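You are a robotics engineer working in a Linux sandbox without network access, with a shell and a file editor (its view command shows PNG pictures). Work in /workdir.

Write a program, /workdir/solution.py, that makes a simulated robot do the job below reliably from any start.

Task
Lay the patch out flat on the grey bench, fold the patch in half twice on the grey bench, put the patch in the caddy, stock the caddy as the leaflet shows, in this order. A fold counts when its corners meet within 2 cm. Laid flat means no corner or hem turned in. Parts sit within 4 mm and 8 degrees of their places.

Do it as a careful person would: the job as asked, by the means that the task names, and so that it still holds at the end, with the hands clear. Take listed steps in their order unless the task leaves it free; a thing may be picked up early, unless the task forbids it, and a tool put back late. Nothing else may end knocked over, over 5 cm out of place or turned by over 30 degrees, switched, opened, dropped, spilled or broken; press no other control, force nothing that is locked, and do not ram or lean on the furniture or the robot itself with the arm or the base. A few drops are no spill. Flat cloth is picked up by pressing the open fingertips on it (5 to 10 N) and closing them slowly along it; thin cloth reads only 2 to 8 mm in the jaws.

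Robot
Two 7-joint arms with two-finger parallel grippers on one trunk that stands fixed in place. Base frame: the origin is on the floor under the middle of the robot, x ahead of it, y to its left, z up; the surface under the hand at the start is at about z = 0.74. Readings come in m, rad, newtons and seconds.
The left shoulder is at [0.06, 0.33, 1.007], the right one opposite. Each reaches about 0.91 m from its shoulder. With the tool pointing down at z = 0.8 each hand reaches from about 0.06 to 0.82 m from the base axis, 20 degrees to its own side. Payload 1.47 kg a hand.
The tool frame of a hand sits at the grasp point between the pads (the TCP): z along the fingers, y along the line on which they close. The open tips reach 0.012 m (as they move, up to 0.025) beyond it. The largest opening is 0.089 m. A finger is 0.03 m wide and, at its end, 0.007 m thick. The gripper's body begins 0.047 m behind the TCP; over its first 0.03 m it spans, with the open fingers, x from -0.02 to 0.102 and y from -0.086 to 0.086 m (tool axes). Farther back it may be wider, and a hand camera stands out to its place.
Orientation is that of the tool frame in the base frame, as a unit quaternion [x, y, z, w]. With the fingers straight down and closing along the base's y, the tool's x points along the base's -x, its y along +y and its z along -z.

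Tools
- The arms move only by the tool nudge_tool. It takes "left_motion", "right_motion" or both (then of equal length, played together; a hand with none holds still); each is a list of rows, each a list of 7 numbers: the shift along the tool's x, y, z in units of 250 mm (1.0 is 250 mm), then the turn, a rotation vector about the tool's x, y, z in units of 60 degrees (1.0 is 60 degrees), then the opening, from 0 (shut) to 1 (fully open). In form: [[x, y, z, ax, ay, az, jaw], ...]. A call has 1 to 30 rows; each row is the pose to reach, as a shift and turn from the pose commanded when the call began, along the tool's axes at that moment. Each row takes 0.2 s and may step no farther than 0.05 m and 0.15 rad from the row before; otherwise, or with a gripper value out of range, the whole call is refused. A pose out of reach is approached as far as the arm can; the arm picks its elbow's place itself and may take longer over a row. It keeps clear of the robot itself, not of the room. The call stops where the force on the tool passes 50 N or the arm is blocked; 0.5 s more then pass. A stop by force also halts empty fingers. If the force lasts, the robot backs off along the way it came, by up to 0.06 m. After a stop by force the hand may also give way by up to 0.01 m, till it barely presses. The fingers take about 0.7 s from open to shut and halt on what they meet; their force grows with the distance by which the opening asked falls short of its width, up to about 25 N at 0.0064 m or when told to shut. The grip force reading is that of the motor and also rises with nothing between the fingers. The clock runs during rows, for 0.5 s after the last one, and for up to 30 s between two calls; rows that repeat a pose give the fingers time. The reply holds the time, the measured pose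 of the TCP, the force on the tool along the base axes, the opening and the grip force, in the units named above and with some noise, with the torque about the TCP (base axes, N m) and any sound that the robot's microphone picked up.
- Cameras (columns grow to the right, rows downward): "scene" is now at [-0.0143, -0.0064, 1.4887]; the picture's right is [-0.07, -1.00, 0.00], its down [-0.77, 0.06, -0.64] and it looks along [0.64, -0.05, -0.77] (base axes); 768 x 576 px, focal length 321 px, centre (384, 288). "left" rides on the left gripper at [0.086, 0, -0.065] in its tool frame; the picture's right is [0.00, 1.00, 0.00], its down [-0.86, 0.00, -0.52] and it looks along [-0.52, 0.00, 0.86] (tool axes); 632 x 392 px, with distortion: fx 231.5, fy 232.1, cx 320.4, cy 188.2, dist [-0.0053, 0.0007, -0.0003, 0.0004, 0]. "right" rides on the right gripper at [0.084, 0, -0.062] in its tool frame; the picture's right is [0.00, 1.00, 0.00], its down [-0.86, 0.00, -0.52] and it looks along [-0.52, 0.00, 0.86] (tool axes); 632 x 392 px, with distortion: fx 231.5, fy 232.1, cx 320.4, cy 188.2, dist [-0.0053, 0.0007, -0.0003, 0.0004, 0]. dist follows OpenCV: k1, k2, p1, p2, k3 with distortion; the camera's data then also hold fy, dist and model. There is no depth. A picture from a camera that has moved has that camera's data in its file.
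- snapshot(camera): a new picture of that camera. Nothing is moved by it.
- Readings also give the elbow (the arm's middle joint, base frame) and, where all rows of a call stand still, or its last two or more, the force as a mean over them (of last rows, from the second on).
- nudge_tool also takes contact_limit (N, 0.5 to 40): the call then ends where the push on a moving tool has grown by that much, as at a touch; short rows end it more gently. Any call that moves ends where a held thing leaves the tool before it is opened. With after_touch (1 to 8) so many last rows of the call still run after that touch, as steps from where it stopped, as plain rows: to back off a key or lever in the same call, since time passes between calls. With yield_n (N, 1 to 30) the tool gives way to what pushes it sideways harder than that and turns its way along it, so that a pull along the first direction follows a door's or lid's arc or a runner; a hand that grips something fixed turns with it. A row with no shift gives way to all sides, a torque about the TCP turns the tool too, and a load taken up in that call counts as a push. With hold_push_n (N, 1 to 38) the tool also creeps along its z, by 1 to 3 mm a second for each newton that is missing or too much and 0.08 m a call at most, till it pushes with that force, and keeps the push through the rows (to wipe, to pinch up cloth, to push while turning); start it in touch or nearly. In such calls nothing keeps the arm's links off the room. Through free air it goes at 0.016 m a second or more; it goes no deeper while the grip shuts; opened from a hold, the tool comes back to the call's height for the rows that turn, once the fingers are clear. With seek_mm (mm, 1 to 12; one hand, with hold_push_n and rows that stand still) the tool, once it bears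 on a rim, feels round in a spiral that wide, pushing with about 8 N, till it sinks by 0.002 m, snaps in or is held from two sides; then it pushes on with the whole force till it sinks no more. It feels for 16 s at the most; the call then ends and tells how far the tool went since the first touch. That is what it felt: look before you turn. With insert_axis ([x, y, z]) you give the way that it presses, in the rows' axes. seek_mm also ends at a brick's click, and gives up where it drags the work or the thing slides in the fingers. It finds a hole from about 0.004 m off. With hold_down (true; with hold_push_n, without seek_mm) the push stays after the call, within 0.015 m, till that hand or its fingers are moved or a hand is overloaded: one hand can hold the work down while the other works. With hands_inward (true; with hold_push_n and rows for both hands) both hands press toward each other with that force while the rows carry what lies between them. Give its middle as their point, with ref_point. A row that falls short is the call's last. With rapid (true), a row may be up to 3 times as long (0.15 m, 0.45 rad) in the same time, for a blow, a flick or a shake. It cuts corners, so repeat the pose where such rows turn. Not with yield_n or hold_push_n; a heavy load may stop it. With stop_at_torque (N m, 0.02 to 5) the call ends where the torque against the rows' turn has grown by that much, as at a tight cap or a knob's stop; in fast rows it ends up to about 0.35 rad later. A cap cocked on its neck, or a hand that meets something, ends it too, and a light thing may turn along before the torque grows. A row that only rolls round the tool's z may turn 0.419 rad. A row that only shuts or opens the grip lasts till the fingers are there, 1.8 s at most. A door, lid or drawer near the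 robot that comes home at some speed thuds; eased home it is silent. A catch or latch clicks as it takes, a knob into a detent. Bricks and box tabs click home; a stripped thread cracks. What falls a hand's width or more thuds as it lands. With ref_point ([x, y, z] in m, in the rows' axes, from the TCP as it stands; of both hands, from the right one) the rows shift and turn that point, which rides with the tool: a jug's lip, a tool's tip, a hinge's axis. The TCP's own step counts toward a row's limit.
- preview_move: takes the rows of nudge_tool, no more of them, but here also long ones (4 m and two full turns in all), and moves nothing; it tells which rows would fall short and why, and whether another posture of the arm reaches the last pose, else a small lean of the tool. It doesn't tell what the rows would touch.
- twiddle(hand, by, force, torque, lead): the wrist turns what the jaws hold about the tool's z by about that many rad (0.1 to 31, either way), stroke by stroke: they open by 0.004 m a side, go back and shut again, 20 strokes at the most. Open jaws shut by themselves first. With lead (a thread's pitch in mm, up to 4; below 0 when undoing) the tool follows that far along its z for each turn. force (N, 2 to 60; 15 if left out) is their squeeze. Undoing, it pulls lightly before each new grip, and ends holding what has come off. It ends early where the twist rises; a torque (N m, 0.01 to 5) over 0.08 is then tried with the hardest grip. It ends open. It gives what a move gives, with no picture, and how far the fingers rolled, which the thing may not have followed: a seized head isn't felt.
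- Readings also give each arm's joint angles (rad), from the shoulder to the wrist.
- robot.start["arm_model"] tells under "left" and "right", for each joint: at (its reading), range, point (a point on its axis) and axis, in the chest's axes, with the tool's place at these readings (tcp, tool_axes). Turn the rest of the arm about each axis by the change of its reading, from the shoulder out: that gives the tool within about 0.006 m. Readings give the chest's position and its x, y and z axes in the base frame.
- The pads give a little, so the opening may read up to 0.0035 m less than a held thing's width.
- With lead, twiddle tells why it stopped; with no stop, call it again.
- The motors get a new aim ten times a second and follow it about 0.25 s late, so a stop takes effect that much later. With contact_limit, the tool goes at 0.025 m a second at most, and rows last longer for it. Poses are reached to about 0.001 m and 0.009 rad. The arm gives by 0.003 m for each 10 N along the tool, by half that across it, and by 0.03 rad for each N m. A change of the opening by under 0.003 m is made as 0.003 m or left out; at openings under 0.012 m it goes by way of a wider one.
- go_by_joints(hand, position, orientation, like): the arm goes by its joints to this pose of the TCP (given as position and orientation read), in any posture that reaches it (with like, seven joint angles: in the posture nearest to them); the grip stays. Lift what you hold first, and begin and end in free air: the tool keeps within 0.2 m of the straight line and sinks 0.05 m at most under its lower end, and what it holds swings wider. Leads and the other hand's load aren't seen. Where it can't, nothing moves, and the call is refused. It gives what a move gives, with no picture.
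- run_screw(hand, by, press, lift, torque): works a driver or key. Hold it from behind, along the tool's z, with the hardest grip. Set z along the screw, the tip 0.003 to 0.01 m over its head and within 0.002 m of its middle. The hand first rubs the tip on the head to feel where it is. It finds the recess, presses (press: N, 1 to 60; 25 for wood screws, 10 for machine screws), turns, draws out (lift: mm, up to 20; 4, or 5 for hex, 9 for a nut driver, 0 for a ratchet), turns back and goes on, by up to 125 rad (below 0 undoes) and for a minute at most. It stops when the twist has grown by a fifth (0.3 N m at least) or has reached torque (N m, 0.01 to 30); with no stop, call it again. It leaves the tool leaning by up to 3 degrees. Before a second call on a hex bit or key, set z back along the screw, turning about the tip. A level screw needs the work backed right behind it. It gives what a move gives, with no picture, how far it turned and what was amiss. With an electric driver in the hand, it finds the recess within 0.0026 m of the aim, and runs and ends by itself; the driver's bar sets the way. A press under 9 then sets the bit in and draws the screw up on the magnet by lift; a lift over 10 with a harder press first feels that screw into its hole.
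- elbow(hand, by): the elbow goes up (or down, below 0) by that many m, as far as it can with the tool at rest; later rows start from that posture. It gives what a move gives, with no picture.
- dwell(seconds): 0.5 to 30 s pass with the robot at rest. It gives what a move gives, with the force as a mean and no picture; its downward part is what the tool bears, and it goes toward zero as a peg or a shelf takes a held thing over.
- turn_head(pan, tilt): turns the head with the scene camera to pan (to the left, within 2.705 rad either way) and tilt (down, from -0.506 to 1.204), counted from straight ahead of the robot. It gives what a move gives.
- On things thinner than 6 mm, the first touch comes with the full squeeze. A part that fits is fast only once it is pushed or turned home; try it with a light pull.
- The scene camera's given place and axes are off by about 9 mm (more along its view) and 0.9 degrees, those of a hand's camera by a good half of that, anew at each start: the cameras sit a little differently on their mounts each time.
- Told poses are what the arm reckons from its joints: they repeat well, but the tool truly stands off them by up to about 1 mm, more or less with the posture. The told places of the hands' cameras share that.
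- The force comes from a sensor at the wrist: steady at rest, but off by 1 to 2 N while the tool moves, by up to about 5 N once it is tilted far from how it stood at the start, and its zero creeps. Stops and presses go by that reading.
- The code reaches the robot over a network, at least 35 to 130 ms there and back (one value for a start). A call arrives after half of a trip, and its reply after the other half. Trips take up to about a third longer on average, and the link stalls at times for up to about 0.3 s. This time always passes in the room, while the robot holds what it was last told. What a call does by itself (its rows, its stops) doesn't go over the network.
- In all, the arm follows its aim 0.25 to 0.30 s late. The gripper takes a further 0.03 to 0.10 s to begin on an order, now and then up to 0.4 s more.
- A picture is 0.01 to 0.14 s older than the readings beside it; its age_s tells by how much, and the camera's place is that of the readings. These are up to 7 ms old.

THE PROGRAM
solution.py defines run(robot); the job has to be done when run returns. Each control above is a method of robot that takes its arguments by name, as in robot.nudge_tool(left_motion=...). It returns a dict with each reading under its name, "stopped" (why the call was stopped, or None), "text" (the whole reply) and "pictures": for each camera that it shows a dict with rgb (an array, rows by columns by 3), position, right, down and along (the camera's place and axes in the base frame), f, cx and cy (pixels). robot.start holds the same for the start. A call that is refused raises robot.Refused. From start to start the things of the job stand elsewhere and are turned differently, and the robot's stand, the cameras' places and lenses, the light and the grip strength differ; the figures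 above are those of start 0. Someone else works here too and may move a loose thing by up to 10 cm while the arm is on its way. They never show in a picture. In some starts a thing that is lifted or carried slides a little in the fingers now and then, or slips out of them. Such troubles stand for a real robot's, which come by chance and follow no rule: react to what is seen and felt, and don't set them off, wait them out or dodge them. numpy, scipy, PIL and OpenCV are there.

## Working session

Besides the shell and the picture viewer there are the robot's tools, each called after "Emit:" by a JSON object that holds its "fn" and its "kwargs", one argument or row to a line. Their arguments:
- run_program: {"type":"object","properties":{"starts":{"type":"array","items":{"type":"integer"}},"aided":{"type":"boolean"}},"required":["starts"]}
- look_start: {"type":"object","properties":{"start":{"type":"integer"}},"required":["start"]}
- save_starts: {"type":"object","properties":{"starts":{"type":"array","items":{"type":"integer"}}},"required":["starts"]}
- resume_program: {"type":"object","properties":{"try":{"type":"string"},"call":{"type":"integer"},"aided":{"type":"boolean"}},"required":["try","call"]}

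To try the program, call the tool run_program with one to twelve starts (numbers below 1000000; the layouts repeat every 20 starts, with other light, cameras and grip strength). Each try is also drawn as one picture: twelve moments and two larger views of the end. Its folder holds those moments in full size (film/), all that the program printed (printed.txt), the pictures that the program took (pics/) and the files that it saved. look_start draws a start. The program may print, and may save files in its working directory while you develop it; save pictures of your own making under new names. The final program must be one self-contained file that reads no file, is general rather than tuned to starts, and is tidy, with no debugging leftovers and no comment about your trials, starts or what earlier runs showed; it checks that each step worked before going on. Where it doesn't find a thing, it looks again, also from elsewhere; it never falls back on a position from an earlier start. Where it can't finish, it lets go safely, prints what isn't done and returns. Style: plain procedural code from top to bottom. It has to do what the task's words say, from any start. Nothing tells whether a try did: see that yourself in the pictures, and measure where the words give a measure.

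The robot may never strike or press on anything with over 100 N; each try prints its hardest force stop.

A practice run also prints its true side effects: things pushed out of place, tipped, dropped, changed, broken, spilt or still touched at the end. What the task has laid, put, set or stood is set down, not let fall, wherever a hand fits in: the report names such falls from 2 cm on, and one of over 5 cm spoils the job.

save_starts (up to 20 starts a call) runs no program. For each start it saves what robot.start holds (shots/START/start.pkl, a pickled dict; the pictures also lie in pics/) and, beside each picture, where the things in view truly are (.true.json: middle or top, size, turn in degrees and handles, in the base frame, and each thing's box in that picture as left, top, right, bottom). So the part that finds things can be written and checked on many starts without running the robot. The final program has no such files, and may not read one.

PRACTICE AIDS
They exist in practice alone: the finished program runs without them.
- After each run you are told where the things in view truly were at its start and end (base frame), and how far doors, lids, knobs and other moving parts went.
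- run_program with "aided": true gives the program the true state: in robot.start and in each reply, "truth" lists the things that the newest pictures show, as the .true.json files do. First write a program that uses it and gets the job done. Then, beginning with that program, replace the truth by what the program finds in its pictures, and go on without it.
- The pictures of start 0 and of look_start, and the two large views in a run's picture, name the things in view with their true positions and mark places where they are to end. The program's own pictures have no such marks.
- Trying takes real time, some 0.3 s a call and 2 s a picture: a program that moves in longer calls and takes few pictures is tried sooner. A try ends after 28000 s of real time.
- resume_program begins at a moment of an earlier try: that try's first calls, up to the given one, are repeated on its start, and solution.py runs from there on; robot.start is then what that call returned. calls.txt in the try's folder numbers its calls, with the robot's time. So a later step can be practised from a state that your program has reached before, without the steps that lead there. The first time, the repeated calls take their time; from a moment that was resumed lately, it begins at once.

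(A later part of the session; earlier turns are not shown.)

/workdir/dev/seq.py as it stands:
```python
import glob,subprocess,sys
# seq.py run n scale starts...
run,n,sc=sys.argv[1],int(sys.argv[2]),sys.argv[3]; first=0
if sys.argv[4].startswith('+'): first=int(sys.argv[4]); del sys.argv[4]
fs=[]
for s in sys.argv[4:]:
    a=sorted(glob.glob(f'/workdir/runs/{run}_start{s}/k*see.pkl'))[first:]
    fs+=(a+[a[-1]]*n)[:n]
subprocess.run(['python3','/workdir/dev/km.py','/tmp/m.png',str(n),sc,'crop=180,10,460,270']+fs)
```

Emit:
{"fn": "run_program", "kwargs": {
  "starts": [0,2,3,5,6,7,8,9,10,13,14,18],
  "aided": true
}}

```text
start 0: the program ran to its end; ended at 306 s after 148 calls; force stops 0; side effects: none; picture: runs/026_start0/film.png
truly, at the start (base frame, m): patch middle [0.494, 0.177, 0.756], its own corners [[0.485, 0.185, 0.741], [0.413, 0.145, 0.766], [0.468, 0.237, 0.756], [0.613, 0.271, 0.742]], 25% lying open; grey bench top [0.675, -0.05, 0.74], turned -90.0 degrees; caddy top [0.493, -0.38, 0.746], turned -90.0 degrees; eyelet tin middle [0.5, -0.199, 0.76], turned 160.0 degrees; needle case middle [0.546, 0.004, 0.771], turned 176.0 degrees; twine spool middle [0.394, -0.042, 0.768], turned -51.0 degrees; beeswax block middle [0.393, 0.045, 0.761], turned 118.0 degrees; pole splint middle [0.388, -0.172, 0.773], turned -68.0 degrees; seam sealer bottle middle [0.526, -0.126, 0.775], turned -56.0 degrees; patch tape roll middle [0.643, -0.086, 0.755], turned -87.0 degrees; caddy middle [0.525, -0.38, 0.762], turned -90.0 degrees
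truly, at the end (base frame, m): patch middle [0.481, 0.393, 0.748], its own corners [[0.366, 0.481, 0.746], [0.493, 0.35, 0.753], [0.643, 0.268, 0.741], [0.523, 0.344, 0.761]], 39% lying open; grey bench top [0.675, -0.05, 0.74], turned -90.0 degrees; caddy top [0.493, -0.38, 0.746], turned -90.0 degrees; eyelet tin middle [0.5, -0.199, 0.76], turned 160.0 degrees; needle case middle [0.546, 0.004, 0.771], turned 176.0 degrees; twine spool middle [0.394, -0.042, 0.768], turned -51.0 degrees; beeswax block middle [0.393, 0.045, 0.761], turned 118.0 degrees; pole splint middle [0.388, -0.172, 0.773], turned -68.0 degrees; seam sealer bottle middle [0.526, -0.126, 0.775], turned -56.0 degrees; patch tape roll middle [0.643, -0.086, 0.755], turned -87.0 degrees; caddy middle [0.525, -0.38, 0.762], turned -90.0 degrees
flat False 0.39 306.1

start 2: the program ran to its end; ended at 326 s after 156 calls; force stops 0; side effects: none; picture: runs/026_start2/film.png
truly, at the start (base frame, m): patch middle [0.409, 0.188, 0.759], its own corners [[0.412, 0.188, 0.741], [0.367, 0.093, 0.781], [0.359, 0.221, 0.793], [0.435, 0.34, 0.741]], 24% lying open; grey bench top [0.625, -0.15, 0.74], turned -90.0 degrees; caddy top [0.443, -0.48, 0.746], turned -90.0 degrees; eyelet tin middle [0.328, -0.207, 0.76], turned -159.0 degrees; needle case middle [0.495, -0.084, 0.771], turned -53.0 degrees; twine spool middle [0.558, -0.226, 0.768], turned -32.0 degrees; beeswax block middle [0.48, -0.22, 0.761], turned 9.0 degrees; pole splint middle [0.462, -0.304, 0.773], turned -68.0 degrees; seam sealer bottle middle [0.567, -0.276, 0.775], turned -97.0 degrees; patch tape roll middle [0.65, -0.252, 0.755], turned -7.0 degrees; caddy middle [0.475, -0.48, 0.762], turned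 -90.0 degrees; leaflet middle [0.807, -0.241, 0.873], turned -85.0 degrees
truly, at the end (base frame, m): patch middle [0.415, 0.29, 0.748], its own corners [[0.445, 0.217, 0.76], [0.562, 0.142, 0.744], [0.406, 0.329, 0.741], [0.299, 0.391, 0.742]], 51% lying open; grey bench top [0.625, -0.15, 0.74], turned -90.0 degrees; caddy top [0.443, -0.48, 0.746], turned -90.0 degrees; eyelet tin middle [0.328, -0.207, 0.76], turned -159.0 degrees; needle case middle [0.495, -0.084, 0.771], turned -53.0 degrees; twine spool middle [0.558, -0.226, 0.768], turned -32.0 degrees; beeswax block middle [0.48, -0.22, 0.761], turned 9.0 degrees; pole splint middle [0.462, -0.304, 0.773], turned -68.0 degrees; seam sealer bottle middle [0.567, -0.276, 0.775], turned -97.0 degrees; patch tape roll middle [0.65, -0.252, 0.755], turned -7.0 degrees; caddy middle [0.475, -0.48, 0.762], turned -90.0 degrees
flat False 0.51 326.0

start 3: the program ran to its end; ended at 298 s after 130 calls; force stops 1, the hardest at 56 N; side effects: none; picture: runs/026_start3/film.png
truly, at the start (base frame, m): patch middle [0.492, 0.155, 0.759], its own corners [[0.48, 0.151, 0.741], [0.395, 0.117, 0.764], [0.461, 0.209, 0.764], [0.607, 0.175, 0.751]], 24% lying open; grey bench top [0.675, -0.15, 0.74], turned -90.0 degrees; caddy top [0.493, -0.48, 0.746], turned -90.0 degrees; eyelet tin middle [0.601, -0.311, 0.76], turned 18.0 degrees; needle case middle [0.576, -0.253, 0.771], turned -139.0 degrees; twine spool middle [0.338, -0.366, 0.768], turned -49.0 degrees; beeswax block middle [0.352, -0.269, 0.761], turned 2.0 degrees; pole splint middle [0.417, -0.242, 0.773], turned -124.0 degrees; seam sealer bottle middle [0.605, -0.166, 0.775], turned -92.0 degrees; patch tape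 roll middle [0.505, -0.233, 0.755], turned -34.0 degrees; caddy middle [0.525, -0.48, 0.762], turned -90.0 degrees; leaflet middle [0.835, -0.435, 0.873], turned -103.0 degrees
truly, at the end (base frame, m): patch middle [0.466, 0.274, 0.749], its own corners [[0.411, 0.4, 0.743], [0.488, 0.26, 0.741], [0.599, 0.139, 0.763], [0.524, 0.216, 0.759]], 32% lying open; grey bench top [0.675, -0.15, 0.74], turned -90.0 degrees; caddy top [0.493, -0.48, 0.746], turned -90.0 degrees; eyelet tin middle [0.601, -0.311, 0.76], turned 18.0 degrees; needle case middle [0.576, -0.253, 0.771], turned -139.0 degrees; twine spool middle [0.338, -0.366, 0.768], turned -49.0 degrees; beeswax block middle [0.352, -0.269, 0.761], turned 2.0 degrees; pole splint middle [0.417, -0.242, 0.773], turned -124.0 degrees; seam sealer bottle middle [0.605, -0.166, 0.775], turned -92.0 degrees; patch tape roll middle [0.505, -0.233, 0.755], turned -34.0 degrees; caddy middle [0.525, -0.48, 0.762], turned -90.0 degrees
flat False 0.32 297.5

start 5: the program ran to its end; ended at 296 s after 146 calls; force stops 0; side effects: none; picture: runs/026_start5/film.png
truly, at the start (base frame, m): patch middle [0.474, 0.249, 0.758], its own corners [[0.485, 0.244, 0.741], [0.433, 0.161, 0.766], [0.427, 0.28, 0.783], [0.509, 0.396, 0.741]], 24% lying open; grey bench top [0.575, -0.05, 0.74], turned -90.0 degrees; caddy top [0.393, -0.38, 0.746], turned -90.0 degrees; eyelet tin middle [0.485, -0.13, 0.76], turned -136.0 degrees; needle case middle [0.415, -0.004, 0.771], turned -67.0 degrees; twine spool middle [0.328, -0.158, 0.768], turned -150.0 degrees; beeswax block middle [0.412, -0.133, 0.761], turned 103.0 degrees; pole splint middle [0.433, -0.189, 0.773], turned -63.0 degrees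; seam sealer bottle middle [0.323, -0.024, 0.775], turned 53.0 degrees; patch tape roll middle [0.485, -0.016, 0.755], turned 147.0 degrees; caddy middle [0.425, -0.38, 0.762], turned -90.0 degrees; leaflet middle [0.747, -0.183, 0.873], turned -95.0 degrees
truly, at the end (base frame, m): patch middle [0.505, 0.224, 0.742], its own corners [[0.662, 0.062, 0.743], [0.66, 0.392, 0.743], [0.351, 0.381, 0.751], [0.394, 0.101, 0.741]], 95% lying open; grey bench top [0.575, -0.05, 0.74], turned -90.0 degrees; caddy top [0.393, -0.38, 0.746], turned -90.0 degrees; eyelet tin middle [0.485, -0.13, 0.76], turned -136.0 degrees; needle case middle [0.415, -0.004, 0.771], turned -67.0 degrees; twine spool middle [0.328, -0.158, 0.768], turned -150.0 degrees; beeswax block middle [0.412, -0.133, 0.761], turned 103.0 degrees; pole splint middle [0.433, -0.189, 0.773], turned -63.0 degrees; seam sealer bottle middle [0.323, -0.024, 0.775], turned 53.0 degrees; patch tape roll middle [0.485, -0.016, 0.755], turned 147.0 degrees; caddy middle [0.425, -0.38, 0.762], turned -90.0 degrees
flat False 0.95 295.9

start 6: the program ran to its end; ended at 325 s after 160 calls; force stops 0; side effects: none; picture: runs/026_start6/film.png
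truly, at the start (base frame, m): patch middle [0.402, 0.377, 0.758], its own corners [[0.411, 0.371, 0.741], [0.358, 0.282, 0.761], [0.35, 0.399, 0.791], [0.475, 0.485, 0.741]], 24% lying open; grey bench top [0.575, 0.05, 0.74], turned -90.0 degrees; caddy top [0.393, -0.28, 0.746], turned -90.0 degrees; eyelet tin middle [0.24, -0.136, 0.76], turned 0.0 degrees; needle case middle [0.37, -0.034, 0.771], turned 168.0 degrees; twine spool middle [0.42, -0.054, 0.768], turned -62.0 degrees; beeswax block middle [0.535, -0.014, 0.761], turned -37.0 degrees; pole splint middle [0.313, -0.109, 0.773], turned -93.0 degrees; seam sealer bottle middle [0.26, -0.08, 0.775], turned 42.0 degrees; patch tape roll middle [0.352, 0.079, 0.755], turned 28.0 degrees; caddy middle [0.425, -0.28, 0.762], turned -90.0 degrees; leaflet middle [0.796, -0.137, 0.873], turned -84.0 degrees
truly, at the end (base frame, m): patch middle [0.507, 0.296, 0.742], its own corners [[0.349, 0.131, 0.741], [0.379, 0.451, 0.741], [0.664, 0.461, 0.741], [0.663, 0.129, 0.742]], 99% lying open; grey bench top [0.575, 0.05, 0.74], turned -90.0 degrees; caddy top [0.393, -0.28, 0.746], turned -90.0 degrees; eyelet tin middle [0.24, -0.136, 0.76], turned 0.0 degrees; needle case middle [0.37, -0.034, 0.771], turned 168.0 degrees; twine spool middle [0.42, -0.054, 0.768], turned -62.0 degrees; beeswax block middle [0.535, -0.014, 0.761], turned -37.0 degrees; pole splint middle [0.313, -0.109, 0.773], turned -93.0 degrees; seam sealer bottle middle [0.26, -0.08, 0.775], turned 42.0 degrees; patch tape roll middle [0.352, 0.079, 0.755], turned 28.0 degrees; caddy middle [0.425, -0.28, 0.762], turned -90.0 degrees
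flat False 0.99 325.0

start 7: the program ran to its end; ended at 307 s after 142 calls; force stops 0; side effects: none; picture: runs/026_start7/film.png
truly, at the start (base frame, m): patch middle [0.401, 0.213, 0.762], its own corners [[0.393, 0.223, 0.741], [0.321, 0.15, 0.772], [0.363, 0.206, 0.804], [0.527, 0.302, 0.742]], 23% lying open; grey bench top [0.575, -0.05, 0.74], turned -90.0 degrees; caddy top [0.393, -0.38, 0.746], turned -90.0 degrees; eyelet tin middle [0.521, -0.182, 0.76], turned 57.0 degrees; needle case middle [0.413, -0.069, 0.771], turned -149.0 degrees; twine spool middle [0.338, -0.131, 0.768], turned 158.0 degrees; beeswax block middle [0.289, 0.02, 0.761], turned 22.0 degrees; pole splint middle [0.343, -0.209, 0.773], turned -75.0 degrees; seam sealer bottle middle [0.46, -0.141, 0.775], turned 117.0 degrees; patch tape roll middle [0.49, -0.049, 0.755], turned -45.0 degrees; caddy middle [0.425, -0.38, 0.762], turned -90.0 degrees; leaflet middle [0.778, -0.34, 0.873], turned -86.0 degrees
truly, at the end (base frame, m): patch middle [0.356, 0.368, 0.75], its own corners [[0.366, 0.435, 0.741], [0.485, 0.224, 0.746], [0.411, 0.293, 0.751], [0.271, 0.447, 0.743]], 36% lying open; grey bench top [0.575, -0.05, 0.74], turned -90.0 degrees; caddy top [0.393, -0.38, 0.746], turned -90.0 degrees; eyelet tin middle [0.521, -0.182, 0.76], turned 57.0 degrees; needle case middle [0.413, -0.069, 0.771], turned -149.0 degrees; twine spool middle [0.338, -0.131, 0.768], turned 158.0 degrees; beeswax block middle [0.289, 0.02, 0.761], turned 22.0 degrees; pole splint middle [0.343, -0.209, 0.773], turned -75.0 degrees; seam sealer bottle middle [0.46, -0.141, 0.775], turned 117.0 degrees; patch tape roll middle [0.49, -0.049, 0.755], turned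 -45.0 degrees; caddy middle [0.425, -0.38, 0.762], turned -90.0 degrees
flat False 0.36 307.2

start 8: the program ran to its end; ended at 310 s after 143 calls; force stops 0; side effects: none; picture: runs/026_start8/film.png
truly, at the start (base frame, m): patch middle [0.41, 0.213, 0.758], its own corners [[0.388, 0.216, 0.741], [0.347, 0.084, 0.741], [0.38, 0.277, 0.783], [0.48, 0.344, 0.741]], 30% lying open; grey bench top [0.575, -0.05, 0.74], turned -90.0 degrees; caddy top [0.393, -0.38, 0.746], turned -90.0 degrees; eyelet tin middle [0.56, -0.081, 0.76], turned -17.0 degrees; needle case middle [0.266, -0.204, 0.771], turned 158.0 degrees; twine spool middle [0.422, -0.143, 0.768], turned -52.0 degrees; beeswax block middle [0.478, -0.006, 0.761], turned -132.0 degrees; pole splint middle [0.337, -0.2, 0.773], turned -57.0 degrees; seam sealer bottle middle [0.378, -0.069, 0.775], turned -5.0 degrees; patch tape roll middle [0.552, -0.162, 0.755], turned 150.0 degrees; caddy middle [0.425, -0.38, 0.762], turned -90.0 degrees; leaflet middle [0.738, -0.305, 0.873], turned -85.0 degrees
truly, at the end (base frame, m): patch middle [0.519, 0.203, 0.743], its own corners [[0.657, 0.381, 0.741], [0.639, 0.064, 0.741], [0.385, 0.028, 0.741], [0.348, 0.342, 0.743]], 93% lying open; grey bench top [0.575, -0.05, 0.74], turned -90.0 degrees; caddy top [0.393, -0.38, 0.746], turned -90.0 degrees; eyelet tin middle [0.56, -0.081, 0.76], turned -17.0 degrees; needle case middle [0.266, -0.204, 0.771], turned 158.0 degrees; twine spool middle [0.422, -0.143, 0.768], turned -52.0 degrees; beeswax block middle [0.478, -0.006, 0.761], turned -132.0 degrees; pole splint middle [0.337, -0.2, 0.773], turned -57.0 degrees; seam sealer bottle middle [0.378, -0.069,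 0.775], turned -5.0 degrees; patch tape roll middle [0.552, -0.162, 0.755], turned 150.0 degrees; caddy middle [0.425, -0.38, 0.762], turned -90.0 degrees
flat False 0.93 309.8

start 9: the program ran to its end; ended at 276 s after 131 calls; force stops 1, the hardest at 69 N; side effects: none; picture: runs/026_start9/film.png
truly, at the start (base frame, m): patch middle [0.406, 0.264, 0.759], its own corners [[0.398, 0.271, 0.741], [0.368, 0.184, 0.755], [0.359, 0.314, 0.773], [0.427, 0.409, 0.741]], 24% lying open; grey bench top [0.625, -0.05, 0.74], turned -90.0 degrees; caddy top [0.443, -0.38, 0.746], turned -90.0 degrees; eyelet tin middle [0.615, -0.056, 0.76], turned 145.0 degrees; needle case middle [0.42, 0.044, 0.771], turned 37.0 degrees; twine spool middle [0.404, -0.03, 0.768], turned -22.0 degrees; beeswax block middle [0.299, -0.21, 0.761], turned 158.0 degrees; pole splint middle [0.358, -0.161, 0.773], turned -117.0 degrees; seam sealer bottle middle [0.434, -0.173, 0.775], turned 110.0 degrees; patch tape roll middle [0.517, -0.2, 0.755], turned 145.0 degrees; caddy middle [0.475, -0.38, 0.762], turned -90.0 degrees
truly, at the end (base frame, m): patch middle [0.476, 0.316, 0.744], its own corners [[0.324, 0.147, 0.743], [0.398, 0.466, 0.744], [0.621, 0.473, 0.741], [0.606, 0.163, 0.743]], 87% lying open; grey bench top [0.625, -0.05, 0.74], turned -90.0 degrees; caddy top [0.443, -0.38, 0.746], turned -90.0 degrees; eyelet tin middle [0.615, -0.056, 0.76], turned 145.0 degrees; needle case middle [0.42, 0.044, 0.771], turned 37.0 degrees; twine spool middle [0.404, -0.03, 0.768], turned -22.0 degrees; beeswax block middle [0.299, -0.21, 0.761], turned 158.0 degrees; pole splint middle [0.358, -0.161, 0.773], turned -117.0 degrees; seam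 sealer bottle middle [0.434, -0.173, 0.775], turned 110.0 degrees; patch tape roll middle [0.517, -0.2, 0.755], turned 145.0 degrees; caddy middle [0.475, -0.38, 0.762], turned -90.0 degrees
flat False 0.87 275.6

start 10: the program ran to its end; ended at 344 s after 178 calls; force stops 0; side effects: none; picture: runs/026_start10/film.png
truly, at the start (base frame, m): patch middle [0.415, 0.323, 0.758], its own corners [[0.404, 0.336, 0.741], [0.317, 0.285, 0.766], [0.402, 0.394, 0.76], [0.538, 0.355, 0.741]], 23% lying open; grey bench top [0.575, 0.0, 0.74], turned -90.0 degrees; caddy top [0.393, -0.33, 0.746], turned -90.0 degrees; eyelet tin middle [0.541, -0.13, 0.76], turned -81.0 degrees; needle case middle [0.345, -0.145, 0.771], turned 88.0 degrees; twine spool middle [0.302, -0.061, 0.768], turned -129.0 degrees; beeswax block middle [0.446, -0.097, 0.761], turned -58.0 degrees; pole splint middle [0.414, -0.142, 0.773], turned -107.0 degrees; seam sealer bottle middle [0.248, -0.213, 0.775], turned 86.0 degrees; patch tape roll middle [0.442, 0.073, 0.755], turned -167.0 degrees; caddy middle [0.425, -0.33, 0.762], turned -90.0 degrees; leaflet middle [0.797, -0.225, 0.873], turned -85.0 degrees
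truly, at the end (base frame, m): patch middle [0.434, 0.299, 0.747], its own corners [[0.581, 0.289, 0.741], [0.395, 0.168, 0.748], [0.37, 0.157, 0.741], [0.569, 0.267, 0.741]], 44% lying open; grey bench top [0.575, 0.0, 0.74], turned -90.0 degrees; caddy top [0.393, -0.33, 0.746], turned -90.0 degrees; eyelet tin middle [0.541, -0.13, 0.76], turned -81.0 degrees; needle case middle [0.345, -0.145, 0.771], turned 88.0 degrees; twine spool middle [0.302, -0.061, 0.768], turned -129.0 degrees; beeswax block middle [0.446, -0.097, 0.761], turned -58.0 degrees; pole splint middle [0.414, -0.142, 0.773], turned -107.0 degrees; seam sealer bottle middle [0.248, -0.213, 0.775], turned 86.0 degrees; patch tape roll middle [0.442, 0.073, 0.755], turned -167.0 degrees
flat True 0.98 236.3

start 13: the program ran to its end; ended at 263 s after 125 calls; force stops 0; side effects: none; picture: runs/026_start13/film.png
truly, at the start (base frame, m): patch middle [0.399, 0.217, 0.761], its own corners [[0.392, 0.224, 0.741], [0.305, 0.184, 0.765], [0.371, 0.26, 0.779], [0.515, 0.257, 0.741]], 24% lying open; grey bench top [0.575, 0.0, 0.74], turned -90.0 degrees; caddy top [0.393, -0.33, 0.746], turned -90.0 degrees; eyelet tin middle [0.494, -0.089, 0.76], turned -5.0 degrees; needle case middle [0.244, -0.222, 0.771], turned -126.0 degrees; twine spool middle [0.429, -0.045, 0.768], turned 169.0 degrees; beeswax block middle [0.52, 0.0, 0.761], turned -120.0 degrees; pole splint middle [0.409, -0.095, 0.773], turned -65.0 degrees; seam sealer bottle middle [0.473, 0.089, 0.775], turned 14.0 degrees; patch tape roll middle [0.271, -0.009, 0.755], turned 24.0 degrees; caddy middle [0.425, -0.33, 0.762], turned -90.0 degrees; leaflet middle [0.754, -0.185, 0.873],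 turned -96.0 degrees
truly, at the end (base frame, m): patch middle [0.562, 0.355, 0.746], its own corners [[0.626, 0.542, 0.753], [0.44, 0.356, 0.742], [0.533, 0.233, 0.749], [0.523, 0.338, 0.745]], 57% lying open; grey bench top [0.575, 0.0, 0.74], turned -90.0 degrees; caddy top [0.393, -0.33, 0.746], turned -90.0 degrees; eyelet tin middle [0.494, -0.089, 0.76], turned -5.0 degrees; needle case middle [0.244, -0.222, 0.771], turned -126.0 degrees; twine spool middle [0.429, -0.045, 0.768], turned 169.0 degrees; beeswax block middle [0.52, 0.0, 0.761], turned -120.0 degrees; pole splint middle [0.409, -0.095, 0.773], turned -65.0 degrees; seam sealer bottle middle [0.473, 0.089, 0.775], turned 14.0 degrees; patch tape roll middle [0.271, -0.009, 0.755], turned 24.0 degrees; caddy middle [0.425, -0.33, 0.762], turned -90.0 degrees
flat False 0.57 262.9

start 14: the program ran to its end; ended at 293 s after 139 calls; force stops 0; side effects: none; picture: runs/026_start14/film.png
truly, at the start (base frame, m): patch middle [0.551, 0.197, 0.76], its own corners [[0.537, 0.212, 0.741], [0.488, 0.137, 0.754], [0.534, 0.246, 0.792], [0.615, 0.328, 0.742]], 23% lying open; grey bench top [0.675, -0.05, 0.74], turned -90.0 degrees; caddy top [0.493, -0.38, 0.746], turned -90.0 degrees; eyelet tin middle [0.665, -0.077, 0.76], turned -92.0 degrees; needle case middle [0.357, -0.083, 0.771], turned -55.0 degrees; twine spool middle [0.5, -0.194, 0.768], turned -145.0 degrees; beeswax block middle [0.483, -0.123, 0.761], turned -34.0 degrees; pole splint middle [0.406, -0.197, 0.773], turned -108.0 degrees; seam sealer bottle middle [0.405, -0.043, 0.775], turned 86.0 degrees; patch tape roll middle [0.594, -0.073, 0.755], turned -169.0 degrees; caddy middle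 [0.525, -0.38, 0.762], turned -90.0 degrees
truly, at the end (base frame, m): patch middle [0.477, 0.178, 0.743], its own corners [[0.611, 0.013, 0.741], [0.325, 0.037, 0.748], [0.32, 0.337, 0.744], [0.636, 0.303, 0.748]], 91% lying open; grey bench top [0.675, -0.05, 0.74], turned -90.0 degrees; caddy top [0.493, -0.38, 0.746], turned -90.0 degrees; eyelet tin middle [0.665, -0.077, 0.76], turned -92.0 degrees; needle case middle [0.357, -0.083, 0.771], turned -55.0 degrees; twine spool middle [0.5, -0.194, 0.768], turned -145.0 degrees; beeswax block middle [0.483, -0.123, 0.761], turned -34.0 degrees; pole splint middle [0.406, -0.197, 0.773], turned -108.0 degrees; seam sealer bottle middle [0.405, -0.043, 0.775], turned 86.0 degrees; patch tape roll middle [0.594, -0.073, 0.755], turned -169.0 degrees; caddy middle [0.525, -0.38, 0.762], turned -90.0 degrees
flat False 0.91 292.6

start 18: the program ran to its end; ended at 307 s after 148 calls; force stops 0; side effects: none; picture: runs/026_start18/film.png
truly, at the start (base frame, m): patch middle [0.429, 0.191, 0.76], its own corners [[0.421, 0.198, 0.741], [0.334, 0.158, 0.761], [0.401, 0.238, 0.773], [0.538, 0.213, 0.742]], 23% lying open; grey bench top [0.575, -0.05, 0.74], turned -90.0 degrees; caddy top [0.393, -0.38, 0.746], turned -90.0 degrees; eyelet tin middle [0.534, -0.071, 0.76], turned -82.0 degrees; needle case middle [0.512, 0.0, 0.771], turned -99.0 degrees; twine spool middle [0.338, -0.113, 0.768], turned 36.0 degrees; beeswax block middle [0.33, -0.058, 0.761], turned -12.0 degrees; pole splint middle [0.411, -0.129, 0.773], turned -124.0 degrees; seam sealer bottle middle [0.464, -0.145, 0.775], turned 109.0 degrees; patch tape roll middle [0.53, -0.188, 0.755], turned -56.0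 degrees; leaflet middle [0.74, -0.138, 0.873], turned -87.0 degrees; caddy middle [0.425, -0.38, 0.762], turned -90.0 degrees
truly, at the end (base frame, m): patch middle [0.375, 0.265, 0.743], its own corners [[0.217, 0.117, 0.741], [0.253, 0.395, 0.742], [0.525, 0.435, 0.741], [0.513, 0.111, 0.762]], 92% lying open; grey bench top [0.575, -0.05, 0.74], turned -90.0 degrees; caddy top [0.393, -0.38, 0.746], turned -90.0 degrees; eyelet tin middle [0.534, -0.071, 0.76], turned -82.0 degrees; needle case middle [0.512, 0.0, 0.771], turned -99.0 degrees; twine spool middle [0.338, -0.113, 0.768], turned 36.0 degrees; beeswax block middle [0.33, -0.058, 0.761], turned -12.0 degrees; pole splint middle [0.411, -0.129, 0.773], turned -124.0 degrees; seam sealer bottle middle [0.464, -0.145, 0.775], turned 109.0 degrees; patch tape roll middle [0.53, -0.188, 0.755], turned -56.0 degrees; caddy middle [0.425, -0.38, 0.762], turned -90.0 degrees
flat False 0.92 306.6
```

```bash
cd /workdir; sed -i "s/crop=180,10,460,270/crop=150,0,470,290/" dev/seq.py; python3 dev/seq.py 026 9 0.68 0 2 3 5 6 7; cp /tmp/m.png /tmp/m1.png; python3 dev/seq.py 026 9 0.68 8 9 10 13 14 18
```

```text
(no output)
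```

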